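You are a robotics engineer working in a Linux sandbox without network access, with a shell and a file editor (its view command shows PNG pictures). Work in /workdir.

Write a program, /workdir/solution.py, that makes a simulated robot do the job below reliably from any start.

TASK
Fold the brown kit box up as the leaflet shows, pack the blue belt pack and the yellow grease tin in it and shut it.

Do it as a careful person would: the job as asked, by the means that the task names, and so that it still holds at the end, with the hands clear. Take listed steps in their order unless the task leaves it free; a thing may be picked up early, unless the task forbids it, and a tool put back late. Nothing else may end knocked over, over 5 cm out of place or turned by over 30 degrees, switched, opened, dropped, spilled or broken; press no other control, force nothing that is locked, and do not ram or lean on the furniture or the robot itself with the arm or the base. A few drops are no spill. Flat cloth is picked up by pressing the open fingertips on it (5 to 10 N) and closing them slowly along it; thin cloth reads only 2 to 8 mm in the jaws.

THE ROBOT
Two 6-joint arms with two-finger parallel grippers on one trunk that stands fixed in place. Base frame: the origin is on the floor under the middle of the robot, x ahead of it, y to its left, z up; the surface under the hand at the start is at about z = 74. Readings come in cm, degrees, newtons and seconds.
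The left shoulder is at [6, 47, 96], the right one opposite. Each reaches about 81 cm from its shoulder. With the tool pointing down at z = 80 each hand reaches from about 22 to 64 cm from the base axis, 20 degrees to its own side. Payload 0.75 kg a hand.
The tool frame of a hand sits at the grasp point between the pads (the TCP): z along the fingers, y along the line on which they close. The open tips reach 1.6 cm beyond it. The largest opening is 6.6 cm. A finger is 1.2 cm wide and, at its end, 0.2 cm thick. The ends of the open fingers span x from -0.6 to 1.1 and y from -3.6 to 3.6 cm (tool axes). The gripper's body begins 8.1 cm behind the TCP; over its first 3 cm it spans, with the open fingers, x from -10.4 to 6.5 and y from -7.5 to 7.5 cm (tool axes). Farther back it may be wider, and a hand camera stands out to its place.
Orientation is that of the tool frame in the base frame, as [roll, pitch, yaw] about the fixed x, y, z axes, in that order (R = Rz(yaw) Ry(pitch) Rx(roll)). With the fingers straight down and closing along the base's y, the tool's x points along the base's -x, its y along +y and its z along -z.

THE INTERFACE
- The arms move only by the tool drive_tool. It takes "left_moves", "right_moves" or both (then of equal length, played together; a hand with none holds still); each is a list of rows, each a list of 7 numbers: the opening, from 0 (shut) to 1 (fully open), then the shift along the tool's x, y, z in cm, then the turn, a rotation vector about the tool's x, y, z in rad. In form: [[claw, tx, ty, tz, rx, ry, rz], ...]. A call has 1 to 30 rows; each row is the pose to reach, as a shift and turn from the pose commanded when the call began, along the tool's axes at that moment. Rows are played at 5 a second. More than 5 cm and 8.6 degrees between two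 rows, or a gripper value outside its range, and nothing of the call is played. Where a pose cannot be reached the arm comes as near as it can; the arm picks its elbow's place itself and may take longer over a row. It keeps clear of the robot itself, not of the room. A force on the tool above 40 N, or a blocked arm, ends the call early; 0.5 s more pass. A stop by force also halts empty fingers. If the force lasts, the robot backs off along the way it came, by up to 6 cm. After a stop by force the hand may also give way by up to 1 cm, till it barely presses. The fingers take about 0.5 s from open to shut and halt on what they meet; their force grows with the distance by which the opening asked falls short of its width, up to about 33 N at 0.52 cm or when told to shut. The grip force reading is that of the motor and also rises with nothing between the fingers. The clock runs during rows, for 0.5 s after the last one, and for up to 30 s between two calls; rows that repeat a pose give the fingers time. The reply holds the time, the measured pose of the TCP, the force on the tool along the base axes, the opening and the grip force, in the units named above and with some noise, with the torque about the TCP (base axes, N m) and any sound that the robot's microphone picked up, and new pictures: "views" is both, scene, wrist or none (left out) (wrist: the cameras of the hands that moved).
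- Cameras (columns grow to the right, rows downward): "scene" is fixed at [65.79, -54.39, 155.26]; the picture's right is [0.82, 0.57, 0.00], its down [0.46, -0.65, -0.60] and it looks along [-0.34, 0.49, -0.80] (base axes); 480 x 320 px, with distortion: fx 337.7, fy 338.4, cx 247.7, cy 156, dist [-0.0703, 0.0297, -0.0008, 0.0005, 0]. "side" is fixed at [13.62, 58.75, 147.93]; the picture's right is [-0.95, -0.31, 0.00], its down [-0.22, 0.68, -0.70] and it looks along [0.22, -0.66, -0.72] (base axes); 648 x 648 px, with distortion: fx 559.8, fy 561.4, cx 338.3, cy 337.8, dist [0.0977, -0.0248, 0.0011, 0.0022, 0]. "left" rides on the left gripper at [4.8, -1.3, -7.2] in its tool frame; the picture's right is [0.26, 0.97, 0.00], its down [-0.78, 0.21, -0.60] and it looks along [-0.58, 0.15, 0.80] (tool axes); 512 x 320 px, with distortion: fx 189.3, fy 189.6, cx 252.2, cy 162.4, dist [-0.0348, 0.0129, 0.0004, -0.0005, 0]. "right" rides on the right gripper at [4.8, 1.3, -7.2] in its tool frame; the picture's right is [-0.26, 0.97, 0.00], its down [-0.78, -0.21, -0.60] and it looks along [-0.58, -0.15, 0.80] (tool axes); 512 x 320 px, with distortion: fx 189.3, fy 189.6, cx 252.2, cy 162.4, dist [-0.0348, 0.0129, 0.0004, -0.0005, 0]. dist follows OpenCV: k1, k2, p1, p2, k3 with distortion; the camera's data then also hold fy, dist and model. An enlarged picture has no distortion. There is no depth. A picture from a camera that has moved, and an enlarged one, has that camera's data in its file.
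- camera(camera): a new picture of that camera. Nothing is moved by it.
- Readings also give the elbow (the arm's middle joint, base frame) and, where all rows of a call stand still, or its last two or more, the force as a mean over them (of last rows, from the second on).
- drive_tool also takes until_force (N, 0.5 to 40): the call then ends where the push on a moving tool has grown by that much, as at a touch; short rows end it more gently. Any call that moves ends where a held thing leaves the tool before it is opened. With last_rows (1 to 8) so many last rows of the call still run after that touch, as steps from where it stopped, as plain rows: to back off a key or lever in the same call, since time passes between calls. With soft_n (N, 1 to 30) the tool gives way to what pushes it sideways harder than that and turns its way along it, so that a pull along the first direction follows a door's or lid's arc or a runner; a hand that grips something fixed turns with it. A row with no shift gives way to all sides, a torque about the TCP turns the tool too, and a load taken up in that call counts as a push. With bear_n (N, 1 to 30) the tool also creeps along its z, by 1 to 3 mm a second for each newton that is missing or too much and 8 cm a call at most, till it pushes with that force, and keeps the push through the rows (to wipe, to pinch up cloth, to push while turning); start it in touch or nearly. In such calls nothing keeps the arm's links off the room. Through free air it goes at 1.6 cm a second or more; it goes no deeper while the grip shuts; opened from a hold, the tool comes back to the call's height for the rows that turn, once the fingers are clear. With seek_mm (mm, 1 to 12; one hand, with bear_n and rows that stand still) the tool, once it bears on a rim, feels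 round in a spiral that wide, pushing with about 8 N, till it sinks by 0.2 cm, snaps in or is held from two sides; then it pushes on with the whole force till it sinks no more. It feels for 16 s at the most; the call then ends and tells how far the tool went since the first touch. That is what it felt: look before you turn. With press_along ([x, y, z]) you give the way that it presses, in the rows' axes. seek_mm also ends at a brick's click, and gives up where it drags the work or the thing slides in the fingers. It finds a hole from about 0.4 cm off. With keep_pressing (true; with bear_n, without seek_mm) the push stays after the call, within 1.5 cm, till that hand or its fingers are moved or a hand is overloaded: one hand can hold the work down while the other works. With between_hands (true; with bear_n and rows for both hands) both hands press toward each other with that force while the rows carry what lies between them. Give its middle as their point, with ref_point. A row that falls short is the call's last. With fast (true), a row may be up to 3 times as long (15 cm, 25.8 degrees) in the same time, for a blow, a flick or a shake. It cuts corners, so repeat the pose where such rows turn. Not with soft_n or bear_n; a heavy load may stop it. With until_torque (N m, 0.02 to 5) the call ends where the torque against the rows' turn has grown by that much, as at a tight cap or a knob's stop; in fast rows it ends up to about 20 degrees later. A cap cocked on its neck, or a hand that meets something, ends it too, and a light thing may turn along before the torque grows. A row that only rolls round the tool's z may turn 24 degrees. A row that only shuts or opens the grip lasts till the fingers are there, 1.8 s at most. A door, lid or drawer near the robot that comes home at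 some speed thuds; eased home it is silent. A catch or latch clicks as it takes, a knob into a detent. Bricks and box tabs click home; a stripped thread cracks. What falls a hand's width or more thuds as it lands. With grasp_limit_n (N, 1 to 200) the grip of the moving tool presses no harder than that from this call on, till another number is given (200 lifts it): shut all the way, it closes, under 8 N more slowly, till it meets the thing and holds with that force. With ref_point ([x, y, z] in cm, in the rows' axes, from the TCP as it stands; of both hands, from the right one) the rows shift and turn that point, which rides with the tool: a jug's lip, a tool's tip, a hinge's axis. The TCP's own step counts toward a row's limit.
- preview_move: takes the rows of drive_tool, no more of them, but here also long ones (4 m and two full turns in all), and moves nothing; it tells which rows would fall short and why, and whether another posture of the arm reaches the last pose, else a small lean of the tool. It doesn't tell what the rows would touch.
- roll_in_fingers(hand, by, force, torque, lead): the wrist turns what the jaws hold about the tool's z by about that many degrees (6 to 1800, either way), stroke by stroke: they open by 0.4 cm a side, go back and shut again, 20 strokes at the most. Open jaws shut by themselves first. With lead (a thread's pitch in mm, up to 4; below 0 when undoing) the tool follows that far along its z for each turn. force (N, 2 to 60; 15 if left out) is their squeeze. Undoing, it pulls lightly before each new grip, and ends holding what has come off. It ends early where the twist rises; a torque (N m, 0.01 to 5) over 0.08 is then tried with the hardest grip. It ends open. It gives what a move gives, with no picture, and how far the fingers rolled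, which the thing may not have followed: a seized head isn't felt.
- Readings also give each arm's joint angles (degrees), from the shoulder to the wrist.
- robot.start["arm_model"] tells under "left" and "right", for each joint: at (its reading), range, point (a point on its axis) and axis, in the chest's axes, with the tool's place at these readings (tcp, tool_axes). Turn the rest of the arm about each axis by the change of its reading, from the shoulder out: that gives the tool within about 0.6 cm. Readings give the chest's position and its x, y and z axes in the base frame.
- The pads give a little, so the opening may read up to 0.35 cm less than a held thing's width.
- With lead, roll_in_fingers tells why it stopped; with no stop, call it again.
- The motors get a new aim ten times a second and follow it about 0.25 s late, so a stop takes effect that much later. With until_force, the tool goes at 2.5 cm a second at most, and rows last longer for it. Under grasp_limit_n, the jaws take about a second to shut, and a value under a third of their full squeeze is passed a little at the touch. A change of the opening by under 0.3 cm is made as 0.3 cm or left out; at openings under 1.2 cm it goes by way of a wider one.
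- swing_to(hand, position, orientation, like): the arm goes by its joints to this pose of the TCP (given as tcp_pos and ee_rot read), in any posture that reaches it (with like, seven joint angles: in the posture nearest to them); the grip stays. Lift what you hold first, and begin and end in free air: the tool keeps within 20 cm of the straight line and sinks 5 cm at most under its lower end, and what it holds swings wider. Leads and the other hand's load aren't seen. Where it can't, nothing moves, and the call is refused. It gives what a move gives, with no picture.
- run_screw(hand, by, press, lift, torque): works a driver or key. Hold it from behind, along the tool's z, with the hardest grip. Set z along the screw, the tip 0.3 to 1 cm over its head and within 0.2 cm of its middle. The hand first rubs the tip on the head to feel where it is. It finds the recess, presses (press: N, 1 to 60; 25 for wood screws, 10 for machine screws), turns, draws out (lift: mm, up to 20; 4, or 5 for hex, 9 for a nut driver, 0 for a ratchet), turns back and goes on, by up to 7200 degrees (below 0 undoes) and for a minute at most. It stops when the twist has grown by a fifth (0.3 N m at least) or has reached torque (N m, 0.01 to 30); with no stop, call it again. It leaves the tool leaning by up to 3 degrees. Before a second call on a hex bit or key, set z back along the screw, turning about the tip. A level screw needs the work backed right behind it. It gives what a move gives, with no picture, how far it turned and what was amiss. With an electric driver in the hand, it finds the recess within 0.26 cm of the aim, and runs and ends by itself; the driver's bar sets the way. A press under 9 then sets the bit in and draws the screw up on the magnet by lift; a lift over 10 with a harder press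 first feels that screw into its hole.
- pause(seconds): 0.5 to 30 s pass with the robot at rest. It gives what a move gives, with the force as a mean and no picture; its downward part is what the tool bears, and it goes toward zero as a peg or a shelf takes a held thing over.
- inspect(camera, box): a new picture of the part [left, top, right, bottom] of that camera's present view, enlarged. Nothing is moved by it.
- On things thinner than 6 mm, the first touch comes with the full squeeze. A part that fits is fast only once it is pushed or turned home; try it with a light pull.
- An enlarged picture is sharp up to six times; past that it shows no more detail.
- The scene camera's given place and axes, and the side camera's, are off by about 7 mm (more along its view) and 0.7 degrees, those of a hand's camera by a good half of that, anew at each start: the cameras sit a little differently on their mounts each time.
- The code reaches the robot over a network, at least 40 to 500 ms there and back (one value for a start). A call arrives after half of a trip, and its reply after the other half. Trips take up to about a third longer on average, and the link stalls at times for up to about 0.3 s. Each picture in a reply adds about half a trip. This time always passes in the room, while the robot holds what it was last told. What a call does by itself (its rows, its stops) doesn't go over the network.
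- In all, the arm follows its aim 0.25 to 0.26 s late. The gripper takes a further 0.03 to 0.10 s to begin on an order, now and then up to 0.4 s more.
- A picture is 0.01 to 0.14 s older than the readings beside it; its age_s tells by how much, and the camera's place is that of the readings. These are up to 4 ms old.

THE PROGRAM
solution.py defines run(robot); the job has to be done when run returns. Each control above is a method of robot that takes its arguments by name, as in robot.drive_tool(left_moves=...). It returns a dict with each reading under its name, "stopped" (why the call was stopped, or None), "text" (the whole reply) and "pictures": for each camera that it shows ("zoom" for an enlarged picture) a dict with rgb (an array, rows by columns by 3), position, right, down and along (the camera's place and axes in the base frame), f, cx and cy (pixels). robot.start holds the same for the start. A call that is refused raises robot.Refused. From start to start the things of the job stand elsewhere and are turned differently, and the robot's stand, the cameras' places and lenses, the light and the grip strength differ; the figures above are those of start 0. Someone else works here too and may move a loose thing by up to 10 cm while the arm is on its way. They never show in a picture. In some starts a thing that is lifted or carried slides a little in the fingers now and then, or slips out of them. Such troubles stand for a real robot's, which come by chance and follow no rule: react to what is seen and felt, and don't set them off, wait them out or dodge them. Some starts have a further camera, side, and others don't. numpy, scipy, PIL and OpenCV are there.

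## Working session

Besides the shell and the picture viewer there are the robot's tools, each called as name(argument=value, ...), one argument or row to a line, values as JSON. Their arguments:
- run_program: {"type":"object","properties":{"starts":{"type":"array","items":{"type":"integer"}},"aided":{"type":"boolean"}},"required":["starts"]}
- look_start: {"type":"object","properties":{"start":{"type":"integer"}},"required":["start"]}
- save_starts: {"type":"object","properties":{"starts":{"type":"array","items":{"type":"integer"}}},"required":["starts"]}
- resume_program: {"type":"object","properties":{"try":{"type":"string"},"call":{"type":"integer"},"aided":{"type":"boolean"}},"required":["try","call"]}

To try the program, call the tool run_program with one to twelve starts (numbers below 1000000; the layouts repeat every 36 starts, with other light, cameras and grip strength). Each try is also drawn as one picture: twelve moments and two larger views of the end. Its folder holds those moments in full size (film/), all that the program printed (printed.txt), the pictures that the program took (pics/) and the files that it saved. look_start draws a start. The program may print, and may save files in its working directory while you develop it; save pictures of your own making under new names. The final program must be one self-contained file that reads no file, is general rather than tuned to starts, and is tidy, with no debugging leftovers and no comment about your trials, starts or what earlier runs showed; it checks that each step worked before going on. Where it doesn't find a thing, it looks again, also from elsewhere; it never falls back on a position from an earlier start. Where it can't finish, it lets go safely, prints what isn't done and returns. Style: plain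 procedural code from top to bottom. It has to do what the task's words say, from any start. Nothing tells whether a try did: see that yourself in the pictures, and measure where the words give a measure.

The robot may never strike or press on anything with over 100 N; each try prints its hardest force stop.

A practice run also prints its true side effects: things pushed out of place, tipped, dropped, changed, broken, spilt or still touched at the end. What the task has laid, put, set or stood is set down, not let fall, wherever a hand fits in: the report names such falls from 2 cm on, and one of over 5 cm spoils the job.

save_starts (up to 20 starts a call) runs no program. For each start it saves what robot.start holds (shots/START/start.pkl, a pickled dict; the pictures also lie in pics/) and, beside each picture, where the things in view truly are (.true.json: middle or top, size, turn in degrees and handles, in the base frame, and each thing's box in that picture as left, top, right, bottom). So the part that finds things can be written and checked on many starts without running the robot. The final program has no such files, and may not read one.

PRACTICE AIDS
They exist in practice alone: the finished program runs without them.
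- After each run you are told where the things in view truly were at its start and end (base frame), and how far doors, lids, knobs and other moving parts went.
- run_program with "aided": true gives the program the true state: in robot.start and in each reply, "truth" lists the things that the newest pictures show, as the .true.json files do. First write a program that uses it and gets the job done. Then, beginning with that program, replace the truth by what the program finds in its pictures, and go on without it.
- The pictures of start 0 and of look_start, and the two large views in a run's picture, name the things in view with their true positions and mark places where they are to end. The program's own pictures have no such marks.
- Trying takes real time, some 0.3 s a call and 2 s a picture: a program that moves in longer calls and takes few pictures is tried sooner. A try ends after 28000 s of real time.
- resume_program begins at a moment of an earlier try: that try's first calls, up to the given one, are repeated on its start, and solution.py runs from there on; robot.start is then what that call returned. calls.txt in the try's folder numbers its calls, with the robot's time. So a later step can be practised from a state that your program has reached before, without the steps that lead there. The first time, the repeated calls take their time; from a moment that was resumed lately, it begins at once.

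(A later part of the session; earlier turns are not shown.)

```bash
cd /workdir; wc -l src/*.py; cat src/k_lid.py; cut -c1-18 v/sim2.txt | tr '\n' ';'
```

```text
   138 src/a_base.py
    93 src/b_box.py
   129 src/c_move.py
   186 src/d_room.py
   339 src/e_see.py
   248 src/f_look.py
   170 src/g_plan.py
   166 src/h_shift.py
   305 src/i_fold.py
   151 src/j_pack.py
   135 src/k_lid.py
   120 src/l_run.py
  2180 total

# ---------------------------------------------------------------- shutting the lid

SWING = ((14, 0), (22, 2), (30, 5), (42, 7), (54, 8), (66, 9), (78, 10), (90, 11),
         (90, 25), (90, 40), (90, 54))  # the back wall's and the lid's creases on the way over
TUCK = ((54, 68, 3.2), (54, 85, 3.2), (54, 102, 3.2), (55, 120, 3.2), (64, 127, 3.1), (72, 128, 2.8),
        (78, 113, 2.3))  # the lid's and the flap's creases on the way in, and how far from its fold the flap is pushed


def hoist_stops(skew, side, follows):
    """Pinch the flap and lift the flat lid by it till the back wall's crease gives; then let it down again.
    The less the hand's lean follows the lid, the more the flap is bent back."""
    def at(angle, width, rise=0, pull=0, checked=False):
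        lean = 15 - follows * angle
        tip = vec(0, 7.65, CARD / 2) + 19.6 * spoke(BACK, angle) + (1.9 + rise) * spoke(BACK, 90 - lean)
        return stop(tip, along_edge(BACK, skew, side, lean), width / OPENING, 0, pull * spoke(BACK, angle),
                    {"back": angle, "flap": 90 - lean - angle} if checked else None)

    return ([at(0, 5.5, 3.8), at(0, 5.5, checked=True), at(0, 0)]
            + [at(a, 0, 0, 2, a == 75) for a in np.linspace(12, 75, 7)]
            + [at(a, 0) for a in (62, 49, 36, 23)] + [at(20, 3), at(20, 3, 4.5)])


def under_lid(R, back, lid, force=1.0, checked=False):
    """Shut fingers behind the lid, some way down from the flap's fold. While the lid is flatter than
    the fingers lean, it is their side that carries the fold."""
    A, t = placements({**now.angles, "back": back, "lid": lid})["lid"]
    depth = np.interp(back + lid, (100, 144), (4.2, 5.8))
    if back + lid < 63:
        tip = A @ vec(0, 27.36, 0) + t + 0.3 * BACK + depth * turn(vec(np.radians(21), 0, 0)) @ R[:, 2]
    else:
        tip = A @ vec(0, 27.36 - depth, -0.25) + t
    return stop(tip, R, 0, 0, force * spoke(BACK, back + lid + 90), {"back": back, "lid": lid} if checked else None)


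def lid_stops(skew, side, follows):
    """Once the lid stays up a little, the fingers get under it, swing it over and press it down."""
    R = along_edge(BACK, skew, side, 48)
    return (hoist_stops(skew, side, follows) + [stop((0, 31, 2), R, 0, bends={"back": 20})]
            + [under_lid(R, back, lid, np.interp(lid, (0, 11, 40), (0, 1, 2.5)), lid in (8, 25)) for back, lid in SWING]
            + [under_lid(R, 90, lid, 4, lid == 78) for lid, _, _ in TUCK[3:]]
            + [under_lid(R, 90, lid, 3) for lid in (84, 90)])


def guide_stops(skew, side, lean):
    """The other hand holds the box by its front wall, with the fingertips across it so that they stay out of its
    seams. Then it goes round the flap's edge, and pushes on the flap's face so that it passes behind that wall."""
    def on_flap(lid, flap, depth, off=0):
        A, t = placements({**now.angles, "back": 90, "lid": lid, "flap": flap})["flap"]
        tip = A @ vec(0, 27.25 + depth, 0) + t - (tip_drop(A.T @ R) + off) * A[:, 2]
        return stop(tip, R, 0, 0, A[:, 2] * max(flap - 70, 0) / 14, {} if (lid, flap, depth) == TUCK[3] else None)

    R = along_edge(-BACK, skew, side, lean) @ rot_z(np.pi / 2)
    return ([stop((0, -6.9, 5.6 + tip_drop(R)), R, 0, 0, (0, 4, -15), {})]
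            + [stop((0, y, z), R, 0) for y, z in ((-7, 6.5), (-7.5, 7.3), (-11, 8))]
            + [stop((0, -11.8, 14), R, 0, bends={}), on_flap(*TUCK[0], 3)] + [on_flap(*row) for row in TUCK])


def lid_job(name, state):
    ways = [(abs(skew) / 40 + 2 - 3 * follows, lid_stops(skew, side, follows))
            for skew, side, follows in product(SKEWS[:5], (1, -1), (0.66, 0.5, 0.35))]
    holds = [(abs(skew) / 60 + (lean < 45) * 0.1, guide_stops(skew, side, lean))
             for skew, side, lean in product(SKEWS[:7], (1, -1), (38, 46))]
    job = make_job(name, ways, holds, state)
    job.helps[0][0].costs = dict.fromkeys(HANDS, vec(*(cost for cost, _ in holds)))  # these fingers are meant to touch
    return job


def hoist_lid(hand, stops):
    """Lift the flat lid by its flap, if the pads feel that, and see how the lid stands afterwards."""
    approach(hand, stops[0], 0.1)
    follow(hand, stops[:3], rest=3)
    if jaws(hand) > 0.08:
        follow(hand, stops[3:], 1.0, rest=0)
        now.angles["back"] = 20
    else:
        follow(hand, stops[1::-1], rest=0)
    look_at_box("back")


def tuck_flap(hand, lowering, steering):
    """Push the flap in and lower the lid, both hands in step; tell whether both kept to their paths.
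    If the flap's edge lands on the front wall, the lid goes up again and the flap is pushed farther in."""
    guide = OTHER[hand]
    now.arm[guide].hold = None
    follow(guide, steering[1:4], 0.7, rest=0)
    for farther in (0, 0.7, 1.4):
        pushes = [stop(s.tip + farther * BACK, s.R, 0, 0, s.push) for s in steering[6:]]
        follow(guide, steering[4:6] + pushes[:3], 0.7, rest=0)
        for low, push in zip(lowering[1:], pushes[3:]):
            play({hand: line(hand, [in_world(low)], 0.5), guide: line(guide, [in_world(push)], 0.5)})
            push_home(guide, push, 5, 0.4)
            push_home(hand, low, 6, 0.4)
            kept = tip_at(hand)[2] < low.tip[2] + 0.8 and tip_at(guide)[1] > push.tip[1] - 1.2
            if not kept:
                break
        follow(guide, [stop(push.tip + (0, -4.5, 3.5), push.R, 0)], 0.5)
        if kept:
            return True
        follow(hand, lowering[:1], 0.5)
    return False


def shut_lid(plan):
    """Swing the lid over, steer its flap in and press it down, and see whether it stays shut."""
    hand, guide = plan.hand, OTHER[plan.hand]
    if now.angles["back"] < 13:
        for name in WINGS:
            look_at_box(name)
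        if still_open(WINGS):
            return
        hoist_lid(hand, plan.stops[:16])
    if now.angles["back"] < 13 or not now.arm[guide].hold:
        return
    passed = sum(back + lid < now.angles["back"] + now.angles["lid"] - 22 for back, lid in SWING[:-1])
    swing, flap = plan.stops[17 + passed:28], now.angles["flap"]
    entry = stop(swing[0].tip + 7 * BACK, swing[0].R, 0)
    approach(hand, entry, 0.5)
    follow(hand, [entry] + swing, 1.0)
    push_home(hand, swing[-1], 5, 0.4)
    down = tuck_flap(hand, plan.stops[27:32], plan.helps[0])
    if down:
        follow(hand, plan.stops[32:], 0.4, rest=2)
        push_home(hand, plan.stops[-1], 8, 0.2)
        down = tip_at(hand)[2] < plan.stops[-1].tip[2] + 0.7
        follow(hand, [stop(plan.stops[-1].tip + 3 * UP, entry.R, 0)], 0.3)
        now.angles.update(back=90, lid=90, flap=90)
    else:
        follow(hand, plan.stops[27:22:-1] + [stop(plan.stops[23].tip + 12 * BACK, entry.R, 0)])
        now.angles.update(back=54, lid=40)
    retire(guide)
    retire(hand)
    look_at_box("lid")
    now.shut = down and now.angles["lid"] > 84 and now.angles["back"] > 82
    now.angles["flap"] = 90 if now.shut else flap
35 ok   max2.2  38;34 ok   max1.9  53;33 ok   max2.3  49;32 ok   max2.7  31;31 ok   max2.4  41;30 ok   max2.1  44;29 ok   max2.1  56;28 ok   max2.5  55;27 ok   max2.1  84;26 ok   max2.3  43;25 ok   max2.1  67;24 ok   max2.2  86;23 ok   max2.2  57;22 ok   max2.2  60;21 ok   max2.3  39;20 ok   max2.8  75;19 ok   max2.6  59;18 ok   max2.4  99;17 ok   max2.9  49;16 ok   max2.0  70;15 ok   max2.4  86;14 ok   max2.7  89;13 ok   max2.2  60;12 ok   max2.3  54;11 ok   max2.2  91;
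```

```bash
cd /workdir; cat src/a_base.py src/b_box.py src/c_move.py
```

```text
"""Fold the kit box, pack the belt pack and the grease tin in it, and shut it.

Lengths are in cm. The box frame has its origin under the middle of the box's
floor, x toward the right side wall, y toward the lid and z up.
"""
import re
from itertools import product
from types import SimpleNamespace

import cv2
import numpy as np
from scipy.ndimage import map_coordinates, maximum_filter
from scipy.optimize import least_squares
from scipy.spatial import cKDTree
from scipy.spatial.distance import cdist
from scipy.spatial.transform import Rotation

TABLE = 74.0
HANDS = ("left", "right")
SIGN = {"left": -1, "right": 1}
OTHER = {"left": "right", "right": "left"}
BACK, UP = np.eye(3)[1:]

now = SimpleNamespace()  # all that is known of the robot and the work


class Trouble(Exception):
    """A step that could not be done."""


# ---------------------------------------------------------------- small geometry

def vec(*values):
    return np.array(values, float)


def length(v):
    return np.linalg.norm(v, axis=-1)


def unit(v):
    return v / length(v)[..., None]


def turn(rotvec):
    return cv2.Rodrigues(np.asarray(rotvec, float))[0]


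def rotvec_of(R):
    return Rotation.from_matrix(R).as_rotvec()


def rot_y(a):
    c, s, o = np.cos(a), np.sin(a), np.zeros(np.shape(a))
    return np.stack([c, o, s, o, o + 1, o, -s, o, c], -1).reshape(*o.shape, 3, 3)


def rot_z(a):
    c, s, o = np.cos(a), np.sin(a), np.zeros(np.shape(a))
    return np.stack([c, -s, o, s, c, o, o, o, o + 1], -1).reshape(*o.shape, 3, 3)


def frame(z, y):
    """Axes with this z, and y as near to the given one as can be."""
    x = unit(np.cross(y, z))
    return np.stack([x, np.cross(unit(z), x), unit(z)], -1)


def grid(*ranges):
    """Every combination of some values, one to a row."""
    return np.stack(np.meshgrid(*ranges, indexing="ij"), -1).reshape(-1, len(ranges)).astype(float)


DOWN = frame(-UP, vec(0, 1, 0))  # the tool's axes with the fingers straight down


# ---------------------------------------------------------------- the arms' geometry

UPPER, BEND, FORE, HAND = 30.585, np.arctan2(5.955, 30), 30.0, 19.97
Q_LOW = np.radians([-175, -104, 2, -175, -105, -175])
Q_HIGH = np.radians([175, 70, 178, 175, 126, 175])
OPENING = 6.6
TIP = vec(0.25, 0, 1.6)  # the end of the shut fingers, in tool axes


def shoulder(hand):
    return vec(6, -47 * SIGN[hand], 96)


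def links(hand, q):
    """The TCP, the tool's axes, and a point and an axis for each joint."""
    s, q = SIGN[hand], np.moveaxis(q, -1, 0)
    waist = rot_z(s * q[0])
    base = shoulder(hand) + 0 * waist[..., 2]
    elbow = base + (waist @ rot_y(q[1] + BEND))[..., 2] * UPPER
    fore = waist @ rot_y(q[1] + q[2])
    wrist = elbow + fore[..., 2] * FORE
    rolled = fore @ rot_z(s * q[3])
    R = rolled @ rot_y(q[4]) @ rot_z(s * q[5])
    points = [base, base, elbow, wrist, wrist, wrist]
    axes = [s * waist[..., 2], waist[..., 1], waist[..., 1], s * fore[..., 2], rolled[..., 1], s * R[..., 2]]
    return wrist + R[..., 2] * HAND, R, np.stack(points, -2), np.stack(axes, -2)


def forward(hand, q):
    return links(hand, q)[:2]


def inverse(hand, p, R):
    """The joint angles for a pose, with the wrist bent down; they are NaN where it is out of reach."""
    s = SIGN[hand]
    w = p - R[..., 2] * HAND - shoulder(hand)
    d = length(w)
    d = np.where((d > 8) & (d < UPPER + FORE - 0.01), d, np.nan)
    waist = np.arctan2(w[..., 1], w[..., 0])
    lift = np.arccos(w[..., 2] / d) - np.arccos((UPPER ** 2 + d * d - FORE ** 2) / (2 * UPPER * d)) - BEND
    elbow = np.pi + BEND - np.arccos((UPPER ** 2 + FORE ** 2 - d * d) / (2 * UPPER * FORE))
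    M = np.swapaxes(rot_z(waist) @ rot_y(lift + elbow), -1, -2) @ R
    return np.stack([s * waist, lift, elbow, s * np.arctan2(M[..., 1, 2], M[..., 0, 2]),
                     np.arccos(np.clip(M[..., 2, 2], -1, 1)), s * np.arctan2(M[..., 2, 1], -M[..., 2, 0])], -1)


def joint_torques(hand, q, force):
    """What a force (N) at the fingertips asks of each joint (N m)."""
    p, R, points, axes = links(hand, q)
    return np.sum(np.cross(axes, (p + R @ TIP)[..., None, :] - points) * force[..., None, :], -1) / 100


def weight_torques(hand, q):
    """What the arm's own weight puts on each joint (N m)."""
    _, R, points, axes = links(hand, q)
    base, elbow, wrist = (points[..., i, :] for i in (0, 2, 3))
    masses = [(0.8, base + 0.7 * (elbow - base), 2), (0.8, elbow + 0.55 * (wrist - elbow), 3),
              (0.85, wrist + R @ vec(-1, 0, 8.5), 6)]
    return -0.0981 * sum(np.cross(axes, centre[..., None, :] - points)[..., 2] * mass * (np.arange(6) < carried_by)
                         for mass, centre, carried_by in masses)


# ---------------------------------------------------------------- the box's geometry

CARD = 0.3  # the card's thickness


def make_panels():
    """Each panel of the flat blank: what it hangs on, its crease, the way out from it, its outline."""
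    panels = {}

    def add(name, parent, pivot, out, outline):
        outline = np.array(outline, float)
        if np.sum(outline[:, 0] * np.roll(outline[:, 1], -1) - outline[:, 1] * np.roll(outline[:, 0], -1)) < 0:
            outline = outline[::-1]
        panels[name] = SimpleNamespace(parent=parent, pivot=vec(*pivot, CARD / 2), out=vec(*out, 0),
                                       axis=vec(out[1], -out[0], 0), outline=outline)

    def strip(y0, x0, y1, x1):
        return [(x0, y0), (x1, y1), (-x1, y1), (-x0, y0)]

    add("floor", None, (0, 0), (0, 1), strip(-7.66, 9.15, 7.65, 9.15))
    add("front", "floor", (0, -7.66), (0, -1), strip(-7.66, 9.25, -12.96, 9.25))
    add("top", "front", (0, -12.96), (0, -1), strip(-12.96, 8.9, -13.64, 8.9))
    add("inner", "top", (0, -13.64), (0, -1), strip(-13.64, 8.87, -18.85, 8.6))
    add("back", "floor", (0, 7.65), (0, 1), strip(7.65, 9.2, 12.96, 9.2))
    add("lid", "back", (0, 12.96), (0, 1), strip(12.96, 8.75, 27.25, 8.75))
    add("flap", "lid", (0, 27.25), (0, 1), strip(27.25, 8.25, 31.7, 7.05))
    ear = [(9.55, 7.32), (14.32, 7.32), (14.32, 11.27), (13.3, 13.25), (9.55, 13.25)]
    wing = [(8.7, 13.5), (9.65, 13.73), (10.53, 14.3), (11.43, 15.27), (12.38, 16.73), (13.25, 18.48),
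            (13.25, 24.8), (8.7, 26.6)]
    for s in (1, -1):
        add(("side", s), "floor", (9.15 * s, 0), (s, 0),
            [(9.15 * s, -7.32), (14.5 * s, -7.32), (14.5 * s, 7.32), (9.15 * s, 7.32)])
        for end in (1, -1):
            add(("ear", s, end), ("side", s), (11.9 * s, 7.32 * end), (0, end), [(x * s, y * end) for x, y in ear])
        add(("wing", s), "lid", (8.7 * s, 20), (s, 0), [(x * s, y) for x, y in wing])
    return panels


PANELS = make_panels()
SIDES, WINGS = ([(name, s) for s in (1, -1)] for name in ("side", "wing"))
EARS = [("ear", s, end) for s, end in product((1, -1), repeat=2)]


def kind(name):
    return name if isinstance(name, str) else name[0]


def chain(name):
    """A panel and all that it hangs on."""
    return [name] + chain(PANELS[name].parent) if name else []


def rolled(front, bend):
    """The creases of the front wall, with its inner wall bent over by so much in all."""
    return {"front": front, "top": bend / 2, "inner": bend / 2}


def ears_of(name, angle):
    return {ear: angle for ear in EARS if PANELS[ear].parent == name}


def placements(angles):
    """For each panel the turn and shift that take it from the flat blank to its folded place."""
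    placed = {"floor": (np.eye(3), np.zeros(3))}
    for name, panel in PANELS.items():
        if panel.parent:
            R, t = placed[panel.parent]
            fold = turn(panel.axis * np.radians(angles[name]))
            placed[name] = R @ fold, t + R @ (panel.pivot - fold @ panel.pivot)
    return placed


def box_axes(pose=None):
    x, y, yaw = now.box if pose is None else pose
    return rot_z(yaw), vec(x, y, TABLE)


def world(x, y, z):
    """A point of the box frame in the base frame."""
    R, t = box_axes()
    return t + R @ vec(x, y, z)


def way(x, y, z):
    """A direction of the box frame in the base frame."""
    return box_axes()[0] @ vec(x, y, z)


def in_box(p):
    R, t = box_axes()
    return (p - t) @ R


# ---------------------------------------------------------------- moving the arms

STIFFNESS = vec(100, 265, 227, 100, 95, 15)  # N m per rad
SAG = np.radians([0, 0.145, 0.17, 0.6, 1.0, 1.0])  # rad per N m of the arm's weight
STICK = np.radians([0.22, 0.75, 0.42, 0.15, 0.11, 0.33])  # how far friction holds each joint back


def read_joints(hand):
    """The motors' angles, taken from the TCP's reading since that has more digits."""
    r = now.reading
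    rough = np.radians(np.delete(r[hand + "_joint angles"], 2))
    R = Rotation.from_euler("xyz", r[hand + "_ee_rot"], degrees=True).as_matrix()
    fine = inverse(hand, vec(*r[hand + "_tcp_pos"]), R)
    return fine if np.abs(fine - rough).max() < 0.005 else rough


def true_joints(hand):
    return read_joints(hand) + now.arm[hand].offset


def jaws(hand):
    return now.reading[hand + "_gripper_width"]


def tip_at(hand, side=0):
    """Where the end of the fingers is, in the box frame: their middle, or the finger on one side."""
    p, R = forward(hand, true_joints(hand))
    return in_box(p + R @ (TIP + vec(0, side * jaws(hand) / 2, 0)))


def take_over(hand):
    """Start following an arm from where it rests; a swing on the spot makes its commanded pose known."""
    arm = now.arm[hand]
    q = read_joints(hand)
    p, R = forward(hand, q - SAG * weight_torques(hand, q))
    now.reading = now.robot.swing_to(hand=hand, position=p.tolist(),
                                     orientation=Rotation.from_matrix(R).as_euler("xyz", degrees=True).tolist())
    arm.commanded = p, R
    arm.q = true_joints(hand)
    arm.grip = min(1.0, jaws(hand) / (OPENING - 0.05))
    arm.drift = np.zeros(6)
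    arm.push = np.zeros(3)


def step(q, grip, push=(0, 0, 0)):
    """One row of a path: joint angles, the opening (0 to 1) and a force to exert."""
    return SimpleNamespace(q=q, grip=grip, push=vec(*push))


def line(hand, poses, pace=1.0, start=None):
    """Rows along straight lines through poses: (TCP, axes, opening), or with a force as a fourth."""
    last = start or now.arm[hand]
    grip, push = last.grip, last.push
    p, R = forward(hand, last.q)
    path = []
    for p1, R1, grip1, *force in poses:
        push1 = force[0] if force else np.zeros(3)
        swing = rotvec_of(R.T @ R1)
        n = int(max(length(p1 - p) / pace, np.degrees(length(swing)) / min(6, 5 * pace),
                    length(push1 - push) / 4, abs(grip1 - grip) / 0.3) - 1e-3) + 1
        ks = np.arange(1, n + 1) / n
        qs = inverse(hand, p + ks[:, None] * (p1 - p), np.array([R @ turn(k * swing) for k in ks]))
        if np.isnan(qs).any():
            raise Trouble("the %s hand can't reach" % hand)
        path += [step(q, grip + k * (grip1 - grip), push + k * (push1 - push)) for q, k in zip(qs, ks)]
        p, R, grip, push = p1, R1, grip1, push1
    return path


def glide(hand, q0, q1, grip):
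    """Rows along a straight line in the joints."""
    p, R = forward(hand, np.linspace(q0, q1, 9))
    far = length(np.diff(p, axis=0)).max() * 8
    wide = length(rotvec_of(np.swapaxes(R[:-1], 1, 2) @ R[1:])).max() * 8
    n = int(max(far / 3.5, np.degrees(wide) / 7)) + 1
    return [step(q, grip) for q in np.linspace(q0, q1, n + 1)[1:]]


def aims(hand, path):
    """The poses to command so that the soft, sticking joints follow a path, and each joint's way of moving."""
    arm = now.arm[hand]
    q = np.array([row.q for row in path])
    load = joint_torques(hand, q, np.array([row.push for row in path])) / STIFFNESS
    drifts = [arm.drift]
    for change in np.diff(np.vstack([arm.q, q]), axis=0):
        drifts.append(np.clip(drifts[-1] + change / np.radians(0.1), -1, 1))
    drifts = np.array(drifts[1:])
    return list(zip(*forward(hand, q - arm.offset - SAG * weight_torques(hand, q) + STICK * drifts + load), drifts))


def play(paths, rest=1, carrying=False, squeeze=200):
    """Play paths of one or both hands together; `rest` more rows let them settle."""
    count = max(len(path) for path in paths.values()) + rest
    paths = {hand: path + path[-1:] * (count - len(path)) for hand, path in paths.items()}
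    wanted = {hand: aims(hand, path) for hand, path in paths.items()}
    rows = []
    before = {hand: now.arm[hand].commanded for hand in paths}
    for i in range(count):
        shifts = {h: (wanted[h][i][0] - before[h][0], rotvec_of(before[h][1].T @ wanted[h][i][1])) for h in paths}
        n = int(max(max(length(d) / 4.8, np.degrees(length(w)) / 8.3) for d, w in shifts.values())) + 1
        for k in np.arange(1, n + 1) / n:
            rows.append((i, {h: (before[h][0] + k * d, before[h][1] @ turn(k * w)) for h, (d, w) in shifts.items()}))
        before = rows[-1][1]
    for first in range(0, len(rows), 30):
        part = rows[first:first + 30]
        moves = {}
        for hand, path in paths.items():
            p0, R0 = now.arm[hand].commanded
            moves[hand + "_moves"] = [[float(np.clip(path[i].grip, 0, 1)), *(R0.T @ (poses[hand][0] - p0)).tolist(),
                                       *rotvec_of(R0.T @ poses[hand][1]).tolist()] for i, poses in part]
        now.reading = now.robot.drive_tool(**moves, grasp_limit_n=squeeze, views="none")
        now.clicks += sum(said.count("click") for said in re.findall("heard:.*", now.reading["text"]))
        why = now.reading["stopped"] or "".join(re.findall("out of reach.*", now.reading["text"])[:1])
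        if why:
            remaining = {hand: [step(arm.q, arm.grip, arm.push)] for hand, arm in now.arm.items()}
            for hand in HANDS:
                take_over(hand)
            if carrying or "left the tool" not in why:  # card that slides between the fingers counts as held
                raise Trouble("a hand was " + why)
            i = part[min(int(re.search(r"\d+", why).group()), len(part)) - 1][0]
            remaining.update({hand: path[i:i + 1] * 3 + path[i:] for hand, path in paths.items()})
            return play(remaining, 0, carrying, squeeze)
        i, poses = part[-1]
        for hand, path in paths.items():
            arm = now.arm[hand]
            arm.commanded, arm.drift = poses[hand], wanted[hand][i][2]
            arm.q, arm.grip, arm.push = path[i].q, path[i].grip, path[i].push
```

```bash
cd /workdir; cat src/g_plan.py src/l_run.py; cat src/d_room.py
```

```text
# ---------------------------------------------------------------- finding room for both hands

HOLD_FORCE = 18
HOLDING = attitudes((0, 15, 30, 43), 8)
FLOOR_PLACES = grid((-6, -3, 0, 3, 6), (-5.5, -2, 2, 5.5))
LID_PLACES = grid((-6, -3, 0, 3, 6), (16.5, 19.5, 22.5, 25))


def stop(tip, R, grip, side=0, push=(0, 0, 0), bends=None):
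    """A place for a fingertip, with the tool's axes and a force to exert, all in the box frame.
    The stops that tell how the card is bent at that moment are the ones checked for room."""
    return SimpleNamespace(tip=vec(*tip), R=R, grip=grip, side=side, push=vec(*push), bends=bends)


def in_world(s, pose=None):
    R, t = box_axes(pose)
    tcp = s.tip - s.R @ (TIP + vec(0, s.side * s.grip * OPENING / 2, 0))
    return t + R @ tcp, R @ s.R, s.grip, R @ s.push


def tip_drop(R):
    """How far a fingertip's lowest corner lies under its middle."""
    return 0.62 * abs(R[2, 0]) + 0.1 * abs(R[2, 1]) + 0.04


def bundle(ways, cards):
    """Ways (cost, stops) as arrays, with what it costs each hand to pass the card at each checked stop."""
    keys = [[s for s in stops if s.bends is not None] for _, stops in ways]
    tip, R, grip, side, push = (np.array([[getattr(s, field) for s in stops] for stops in keys])
                                for field in ("tip", "R", "grip", "side", "push"))
    tcp = tip - R @ TIP - R[..., 1] * (side * grip * OPENING / 2)[..., None]
    costs = {}
    for hand in HANDS:
        centres = hand_balls(hand, tcp, R, grip)
        gaps = [card_gap(centres[:, k], *trees) for k, trees in enumerate(cards)]
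        costs[hand] = vec(*(cost for cost, _ in ways)) + tightness(np.min(gaps, 0), 2)
    return SimpleNamespace(stops=[stops for _, stops in ways], costs=costs, tip=tip, tcp=tcp, R=R, grip=grip, push=push)


def holds_on(places, force=HOLD_FORCE):
    """Ways in which shut fingers may press on the card; staying where a hand presses already is the cheapest."""
    ways = [(0.5 * np.arccos(-R[2, 2]), [stop((x, y, CARD + tip_drop(R)), R, 0, 0, -force * UP, {})])
            for x, y in places for R in HOLDING]
    held = [now.arm[hand].hold for hand in HANDS if now.arm[hand].hold]
    return ways + [(-0.5, [s]) for s in held if length(places - s.tip[:2]).min() < 1]


def make_job(name, ways, holds, state):
    """A piece of work for one hand while the other holds the card, with the creases as in state.
    Each help by that other hand comes with the checked stops of the work during which it is given."""
    bends = [s.bends for s in ways[0][1] if s.bends is not None]
    points = [card_points({**state, **bent}) for bent in bends]
    cards = [(raised(all_of_it), raised(card_points({**state, **bent}, bent))) for all_of_it, bent in zip(points, bends)]
    around = [(raised(np.vstack(points)),)] * sum(s.bends is not None for s in holds[0][1])
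    work = bundle(ways, cards)
    holds = bundle(holds, around)
    for plan in now.failed:  # a way that has been tried in vain, and those much like it, are less welcome
        if plan.job.name == name:
            work.costs[plan.hand] += 0.5 * np.exp(-4 * np.abs(work.R - work.R[plan.index]).max((1, 2, 3)))
            holds.costs[OTHER[plan.hand]] += 0.4 * (length(holds.tip[:, 0] - plan.helps[0][0].tip) < 1)
    return SimpleNamespace(name=name, work=work, helps=[(holds, slice(None))], card=np.vstack(points)[::3])


def table_gap(points):
    return (points @ now.table.inward - now.table.corner).min(-1)


def postures(hand, ways, pose, index=slice(None)):
    R, t = box_axes(pose)
    return inverse(hand, ways.tcp[index] @ R.T + t, R @ ways.R[index])


def rate(hand, ways, pose, things, limit=np.inf, most=500):
    """The ways that a hand can take with the box at a pose, cheapest first: index, cost and the balls swept."""
    R, t = box_axes(pose)
    index = np.flatnonzero(ways.costs[hand] < limit)
    q = postures(hand, ways, pose, index)
    cost = ways.costs[hand][index] + joint_cost(q).max(1)
    cost[np.abs(np.diff(q, axis=1)).max((1, 2), initial=0) > 1.5] = np.inf
    keep = np.argsort(cost)[:min(most, np.sum(cost < limit))]
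    index, q, cost = index[keep], q[keep], cost[keep]
    swept, tips = balls(hand, q, ways.grip[index]), ways.tip[index] @ R.T + t
    cost += tightness(room_gap(swept, things).min(1), 2)
    cost += np.where(tips[..., 2] < TABLE + 1, tightness(table_gap(tips) + 1, 3), 0).max(1)
    q = q - now.arm[hand].offset + joint_torques(hand, q, ways.push[index] @ R.T) / STIFFNESS
    told = balls(hand, q, ways.grip[index])  # the robot guards itself by the postures that it is told to take
    cost += tightness((plate_gap(told) - RADII).min((1, 2)), 0.5) + tightness(np.degrees(Q_HIGH - q).min((1, 2)) - 2.5, 2)
    hardest = told[:, [np.argmax(length(ways.push[0]))]]
    order = np.argsort(cost)[:np.sum(cost < limit)]
    return index[order], cost[order], np.concatenate([swept, hardest], 1)[order]


def card_room(points, pose):
    """The cost of having card at these points of the box frame, for the leaflet and the robot's plate."""
    R, t = box_axes(pose)
    points = points @ R.T + t
    gaps = np.r_[leaflet_gap(points) + 0.5, plate_gap(points[points[:, 2] > TABLE + SLOT])]
    return 0.5 * tightness(gaps.min(), 2.5)


def choose(job, pose, things, limit=np.inf):
    """The best hand and way for a job, and the best ways for the other hand to help."""
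    best = SimpleNamespace(job=job, cost=limit, hand=None)
    base = card_room(job.card, pose)
    if job.name in SIZES:
        match_grasps(job, pose)
    for hand in HANDS if base < limit else ():
        works = rate(hand, job.work, pose, things, best.cost - base)
        if len(works[0]) == 0:
            continue
        rated = [rate(OTHER[hand], ways, pose, things, best.cost - base - works[1][0]) for ways, _ in job.helps]
        for i, cost, swept in list(zip(*works))[:12]:
            total, helps = base + cost, []
            for (ways, during), (index, costs, held) in zip(job.helps, rated):
                twist = np.cross(job.work.tip[i] - ways.tip[index, :1], job.work.push[i])[:, during, 2]
                costs = costs + np.abs(twist).max(1, initial=0) / 50
                near = np.flatnonzero(total + costs < best.cost)
                if len(near) == 0:
                    break
                costs = costs[near] + tightness(arm_gap(held[near], swept[during]).min(1) - 1.5, 3)
                total, helps = total + costs.min(), helps + [ways.stops[index[near[costs.argmin()]]]]
            if total < best.cost and len(helps) == len(rated):
                best = SimpleNamespace(job=job, cost=total, hand=hand, index=i, stops=job.work.stops[i], swept=swept,
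                                       helps=helps)
    return best


def approach(hand, s, above=1.5):
    p, R, grip, _ = in_world(s)
    q = inverse(hand, p + UP * above, R)
    if np.isnan(q).any():
        raise Trouble("the %s hand can't reach" % hand)
    travel(hand, q, grip)


def follow(hand, stops, pace=0.8, **options):
    play({hand: line(hand, [in_world(s) for s in stops], pace)}, **options)


def bearing(hand, push=(0, 0, 0)):
    """Rows for the holding hand to bear down, and to push sideways as well."""
    arm = now.arm[hand]
    return line(hand, [(*forward(hand, arm.q), arm.grip, way(*(arm.hold.push + push)))])


def touch_down(hand, s):
    """Set the fingers lightly on a place; tell whether they came to rest at its height."""
    approach(hand, s)
    follow(hand, [stop(s.tip, s.R, 0, 0, -2 * UP)], 0.6)
    now.arm[hand].hold = s
    return abs(tip_at(hand)[2] - s.tip[2]) < 0.55


def take_hold(plan):
    """Have the other hand hold the card for a plan; tell whether it does so where it should."""
    holder, s = OTHER[plan.hand], plan.helps[0][0]
    if now.arm[holder].hold is s and length(tip_at(holder) - s.tip) < 1:
        follow(holder, [s], rest=0)
        return True
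    let_go(holder)
    retire(plan.hand)
    landed = touch_down(holder, s)
    if landed:
        play({holder: bearing(holder)})
    else:
        retire(holder)
    before = world(*s.tip)
    look_at_box()
    return landed and now.arm[holder].hold is s and length(world(*s.tip) - before) < 1

# ---------------------------------------------------------------- the whole job

# For each kind of work: how it is planned, how it is done, and the angle that it leaves.
WORK = {"side": (panel_job, raise_panel, 88), "ear": (ear_job, turn_ear, 90), "top": (lift_job, lift_front, 42),
        "front": (roll_job, lock_front, 90), "wing": (panel_job, raise_panel, 90),
        "flap": (panel_job, raise_panel, 75), "lid": (lid_job, shut_lid, 90),
        **dict.fromkeys(SIZES, (pack_job, pack, 0))}
LEAST = {"side": 85, "ear": 62, "top": 24, "wing": 84, "flap": 62}  # the least angles at which creases have to rest


def jobs_for(names, later=()):
    """Jobs as the card is now, and later ones as it will be by then."""
    jobs = [WORK[kind(name)][0](name, now.angles) for name in names]
    state = {**now.angles, **{name: WORK[kind(name)][2] for name in names}}
    for name in later:
        jobs.append(WORK[kind(name)][0](name, state))
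        state[name] = WORK[kind(name)][2]
    return jobs


def make_room(names, later):
    """Slide the box to where the work is easier. If it stays hard, set loose things aside or turn the box round."""
    def hard():
        return not best.goals or best.plan.cost > EASY + 0.5

    jobs = jobs_for(names, later)
    jobs, later = jobs[:len(names)], jobs[len(names):]
    best = best_slide(jobs, later, now.things, np.inf)
    if hard() and now.things and names[0] not in SIZES:
        cleared = best_slide(jobs, later, [], best.cost - 2.5)
        if cleared.goals:
            swept = cleared.plan.swept.reshape(-1, 3)
            needed = np.vstack([*along_slide(card_points(), cleared.goals), swept[swept[:, 2] < TABLE + 6]])
            barring = [thing for thing in now.things if thing_gap(thing, needed).min() < 3]
            if all([set_aside(thing, needed) for thing in barring]):
                best = cleared
    if hard():
        turned = best_slide(jobs, later, now.things, best.cost, roundabout_slide)
        best = turned if turned.goals else best
    for goal in best.goals:
        if slide_is_clear(rim_points(), [goal], now.things):
            slide_box(goal)


def next_plan(names, later=()):
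    """A plan for the easiest of some jobs; the box is moved first if none of them is easy where it is."""
    for limit in (EASY, 1.7 * EASY, 3 * EASY, np.inf):
        plan = min((choose(job, now.box, now.things, limit) for job in jobs_for(names)), key=lambda plan: plan.cost)
        if plan.hand:
            return plan
        if np.isfinite(limit):
            make_room(names, later)
    raise Trouble("there is no room to work on the %s" % kind(names[0]))


def still_open(names):
    """Which of some jobs still want doing; the front wall has to be lifted before it can be locked."""
    if names == ["front"]:
        return [] if now.locked else ["top"] if now.angles["front"] < LEAST["top"] else names
    if names == ["lid"]:
        return [] if now.shut else now.angles["back"] < 8 and still_open(WINGS) or names
    if names[0] in SIZES:
        return [thing.name for thing in now.things if thing.name in names]
    return [name for name in names if now.angles[name] < LEAST[kind(name)]]


def work_on(names, later=()):
    """Do some jobs, the easiest first, each till it is seen or felt to be done."""
    name, troubled, now.failed = names[0], False, []
    for _ in range(len(names) + 8):
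        try:
            if troubled:
                for hand in HANDS:
                    loosen(hand)
                look_at_box(name if name in PANELS else None)
            troubled, left = False, still_open(names)
            if not left:
                return
            plan = next_plan(left, [crease for crease in later if crease not in left])
            name = plan.job.name
            now.failed.append(plan)
            if not plan.helps or take_hold(plan):
                WORK[kind(name)][1](plan)
        except Trouble as trouble:
            print("Trying again, since", trouble)
            troubled = True
    if troubled or still_open(names):
        raise Trouble("the work on the %s keeps going wrong" % kind(name))


def run(robot):
    now.robot, now.reading = robot, robot.start
    now.arm = {hand: SimpleNamespace(offset=np.zeros(6), hold=None, load=0) for hand in HANDS}
    now.angles = dict.fromkeys(PANELS, 0.0)
    now.box, now.leaflet, now.things, now.packed = np.zeros(3), None, [], []
    now.locked, now.clicks, now.shut, now.failed = [], 0, False, []
    for hand in HANDS:
        note_camera(hand, robot.start["pictures"][hand])
        take_over(hand)
    steps = [("finding the blank and the things", survey),
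             ("raising the sides", work_on, SIDES, EARS + ["top"]),
             ("turning the ears in", work_on, EARS, ["top", "front"]),
             ("raising and locking the front wall", work_on, ["front"], ["front"]),
             ("raising the lid's wings and flap", work_on, WINGS + ["flap"]),
             *(("packing the " + name, work_on, [name], ["lid"]) for name in SIZES),
             ("shutting the lid", work_on, ["lid"])]
    try:
        while steps:
            steps[0][1](*steps[0][2:])
            steps.pop(0)
        print("The box is folded, packed and shut.")
    except (Trouble, robot.Refused) as trouble:
        print("Stopped, since %s. Not done: %s." % (trouble, ", ".join(step[0] for step in steps)))
    for hand in HANDS:
        try:
            loosen(hand)
            retire(hand)
        except (Trouble, robot.Refused) as trouble:
            print("The %s hand stays where it is, since %s." % (hand, trouble))
# ---------------------------------------------------------------- keeping clear of things

# An arm is a row of balls: three for each finger, the camera, the gripper's body, and the forearm.
FINGER_BALLS = [(0.25, 0.3, 0.4, 0.75), (0.2, 0.7, -1.8, 1.4), (0.2, 1.2, -5, 2.2)]
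HAND_BALLS = np.array([(x, s * y, z, r) for s in (1, -1) for x, y, z, r in FINGER_BALLS]
                      + [(4.8, 0, -8.2, 1.8)] + [(0, y, -9.6, 2.2) for y in (-5.5, -2.7, 0, 2.7, 5.5)]
                      + [(-8.6, 0, -11.5, 3), (-4.5, 0, -12.5, 2.5), (0, 0, -13, 3.6), (0, 0, -17, 3.2)])
RADII = np.r_[HAND_BALLS[:, 3], np.full(7, 3.3)]
PLATE = vec(17, 83.5)  # the front and the top of the plate that the arms stand on; they keep 1 cm off it
SLOT = 1.8  # card that is lower than this passes under that plate


def hand_balls(hand, p, R, grip):
    local = HAND_BALLS[:, :3] + np.zeros(np.shape(grip) + (1, 1))
    local[..., :6, 1] += np.multiply.outer(grip, vec(1, 1, 1, -1, -1, -1) * OPENING / 2)
    local[..., 6, 1] = 1.3 * SIGN[hand]
    return p[..., None, :] + local @ np.swapaxes(R, -1, -2)


def balls(hand, q, grip):
    p, R, points, _ = links(hand, q)
    forearm = np.linspace(points[..., 3, :], points[..., 2, :], 7, axis=-2)
    return np.concatenate([hand_balls(hand, p, R, grip), forearm], -2)


def arm_gap(ones, others):
    """How far each of some postures of one arm stays from all of some postures of the other."""
    gaps = cdist(ones.reshape(-1, 3), others.reshape(-1, 3)) - np.resize(RADII, others.size // 3)
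    return (gaps.min(1).reshape(ones.shape[:-1]) - RADII).min(-1)


def leaflet_gap(points):
    """How far points are from the leaflet and the stand behind it."""
    if now.leaflet is None:
        return np.full(points.shape[:-1], np.inf)
    local = (points - now.leaflet.foot) @ now.leaflet.axes
    local[..., 0] = np.abs(local[..., 0])
    return length(np.maximum(local - (21.3, 29.8, 0), 0)) - now.leaflet.doubt


def thing_gap(thing, points):
    local = np.abs((points - vec(*thing.pose[:2], TABLE)) @ rot_z(thing.pose[2]))
    return length(np.maximum(local - thing.size * (0.5, 0.5, 1), 0))


def plate_gap(points):
    return length(np.maximum(points[..., ::2] - PLATE, 0)) - 1


def room_gap(centres, things=None):
    """How far an arm's balls stay from the table, the robot's plate, the leaflet and the loose things."""
    gaps = [np.where(np.arange(len(RADII)) < 6, np.inf, centres[..., 2] - TABLE), leaflet_gap(centres), plate_gap(centres)]
    gaps += [thing_gap(thing, centres) + 0.3 for thing in (now.things if things is None else things)]
    return (np.min(gaps, 0) - RADII).min(-1)


def make_patches():
    """Points spread over each panel."""
    patches = {}
    for name, panel in PANELS.items():
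        low, high = panel.outline.min(0), panel.outline.max(0)
        spots = grid(*(np.linspace(a + 0.01, b - 0.01, int((b - a) / 0.8) + 2) for a, b in zip(low, high)))
        patches[name] = np.array([(u, v, CARD / 2) for u, v in spots
                                  if cv2.pointPolygonTest(panel.outline.astype(np.float32), (u, v), True) > -0.3])
    return patches


PATCHES = make_patches()


def card_points(bends=None, skip=()):
    """Points all over the card and what is packed in it, in the box frame, with some creases changed and what
    hangs on others left out."""
    return np.vstack([PATCHES[name] @ A.T + b for name, (A, b) in placements({**now.angles, **(bends or {})}).items()
                      if not set(chain(name)) & set(skip)] + now.packed)


def raised(points):
    return cKDTree(np.vstack([points[points[:, 2] > 0.7], (0, 0, -99)]))


def card_gap(centres, card, touchable=None):
    """How far balls in the box frame stay from the raised card; the fingers may have less of it to avoid."""
    def gap(tree, part):
        return (tree.query(centres[..., part, :], distance_upper_bound=9)[0] - RADII[part]).min(-1)

    return np.minimum(gap(touchable or card, slice(6)) + 0.6, gap(card, slice(6, centres.shape[-2])))


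def joint_cost(q):
    """How awkward postures are (near a limit, or with a straight elbow or wrist): 0 when easy."""
    margin = np.minimum(np.degrees(q - Q_LOW) - (7, 7, 28, 7, 123, 7), np.degrees(Q_HIGH - q) - (7, 3, 7, 7, 7, 7)).min(-1)
    cost = np.maximum(0, 1 - margin / 18) + 0.1 * np.maximum(0, np.abs(q[..., 3]) - 1) + 0.05 * np.abs(q[..., 5])
    return np.where(margin >= 0, cost, np.inf)


def tightness(gap, enough):
    return np.where(gap < 0, np.inf, 2 * np.maximum(0, 1 - gap / enough) ** 2)


def free_gap(hand, q, grip, card):
    """How close postures come to anything at all, the other arm included; a load is a ball round the fingertips."""
    other = now.arm[OTHER[hand]]
    centres = balls(hand, q, grip)
    tips = (centres[..., 0, :] + centres[..., 3, :]) / 2
    at_tips = np.min([card.query(in_box(tips))[0], leaflet_gap(tips), plate_gap(tips), tips[..., 2] - TABLE - 1], 0)
    return np.min([arm_gap(centres, balls(OTHER[hand], other.q, other.grip)) - 1, room_gap(centres),
                   card_gap(in_box(centres), card), centres[..., :6, 2].min(-1) - TABLE - 1,
                   at_tips - now.arm[hand].load], 0)


def rest_joints(hand, x=30, y=36, z=100):
    return inverse(hand, vec(x, -y * SIGN[hand], z), DOWN)


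def ways_out(hand, q, grip):
    """Short paths from a posture up into free air."""
    p, R = forward(hand, q)
    start = step(q, grip)
    yield [start]
    for height, direction in product((4, 8, 12, 17), (UP, -R[:, 2])):
        try:
            path = [start] + line(hand, [(p + direction * height, R, grip)], 2.0, start)
        except Trouble:
            continue
        qs = np.array([row.q for row in path])
        if np.minimum(qs - Q_LOW, Q_HIGH - qs).min() > 0.02 and np.abs(np.diff(qs, axis=0)).max() < 0.5:
            yield path


def route(hand, q, grip):
    """A path to a posture that keeps clear of everything, as far as its two ends allow."""
    def gap(path):
        return free_gap(hand, np.array([row.q for row in path]), np.array([row.grip for row in path]), card).min()

    arm, card = now.arm[hand], raised(card_points())
    ends = []
    for end in ((arm.q, arm.grip), (q, grip)):
        paths = list(ways_out(hand, *end))
        allowed = min(1.0, gap(paths[0])) - 0.15
        ends.append([(path, len(path) + 40 * max(0, allowed - gap(path))) for path in paths])
    vias = [[]] + [[rest_joints(hand, *place)] for place in ((34, 22, 98), (30, 36, 100), (30, 40, 108))]
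    options = [(a + b + 12 * i, up, via, down[::-1]) for (up, a), (down, b) in product(*ends)
               for i, via in enumerate(vias)]
    best = np.inf, None
    for cost, up, via, down in sorted(options, key=lambda option: option[0]):
        if cost >= best[0]:
            break
        qs = [up[-1].q, *via, down[0].q]
        across = [row for a, b in zip(qs, qs[1:]) for row in glide(hand, a, b, grip)]
        cost += 40 * max(0, 2 - gap(up[-1:] + across))
        if cost < best[0]:
            best = cost, up[1:] + across + down[1:]
    return best[1]


def travel(hand, q, grip, rest=0):
    """Move through free air to a posture and check that the arm got there."""
    play({hand: route(hand, q, grip)}, rest)
    if length(forward(hand, true_joints(hand))[0] - forward(hand, q)[0]) > 2:
        take_over(hand)
        raise Trouble("the %s arm was held up on its way" % hand)


def let_go(hand):
    """Ease off, and lift the fingers from what they pressed on."""
    arm = now.arm[hand]
    if arm.hold:
        p, R = forward(hand, true_joints(hand))
        arm.hold = None
        play({hand: line(hand, [(p + UP * 0.1, R, arm.grip), (p + UP * 1.6, R, arm.grip)])}, rest=0)


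def loosen(hand):
    """Part fingers that may have been stopped while they pinched the card."""
    arm = now.arm[hand]
    if not arm.hold and arm.grip < 0.35:
        play({hand: [step(arm.q, 0.35)]}, rest=3)


def retire(hand):
    let_go(hand)
    if np.abs(now.arm[hand].q - rest_joints(hand)).max() > 0.1:
        travel(hand, rest_joints(hand), 1)
```

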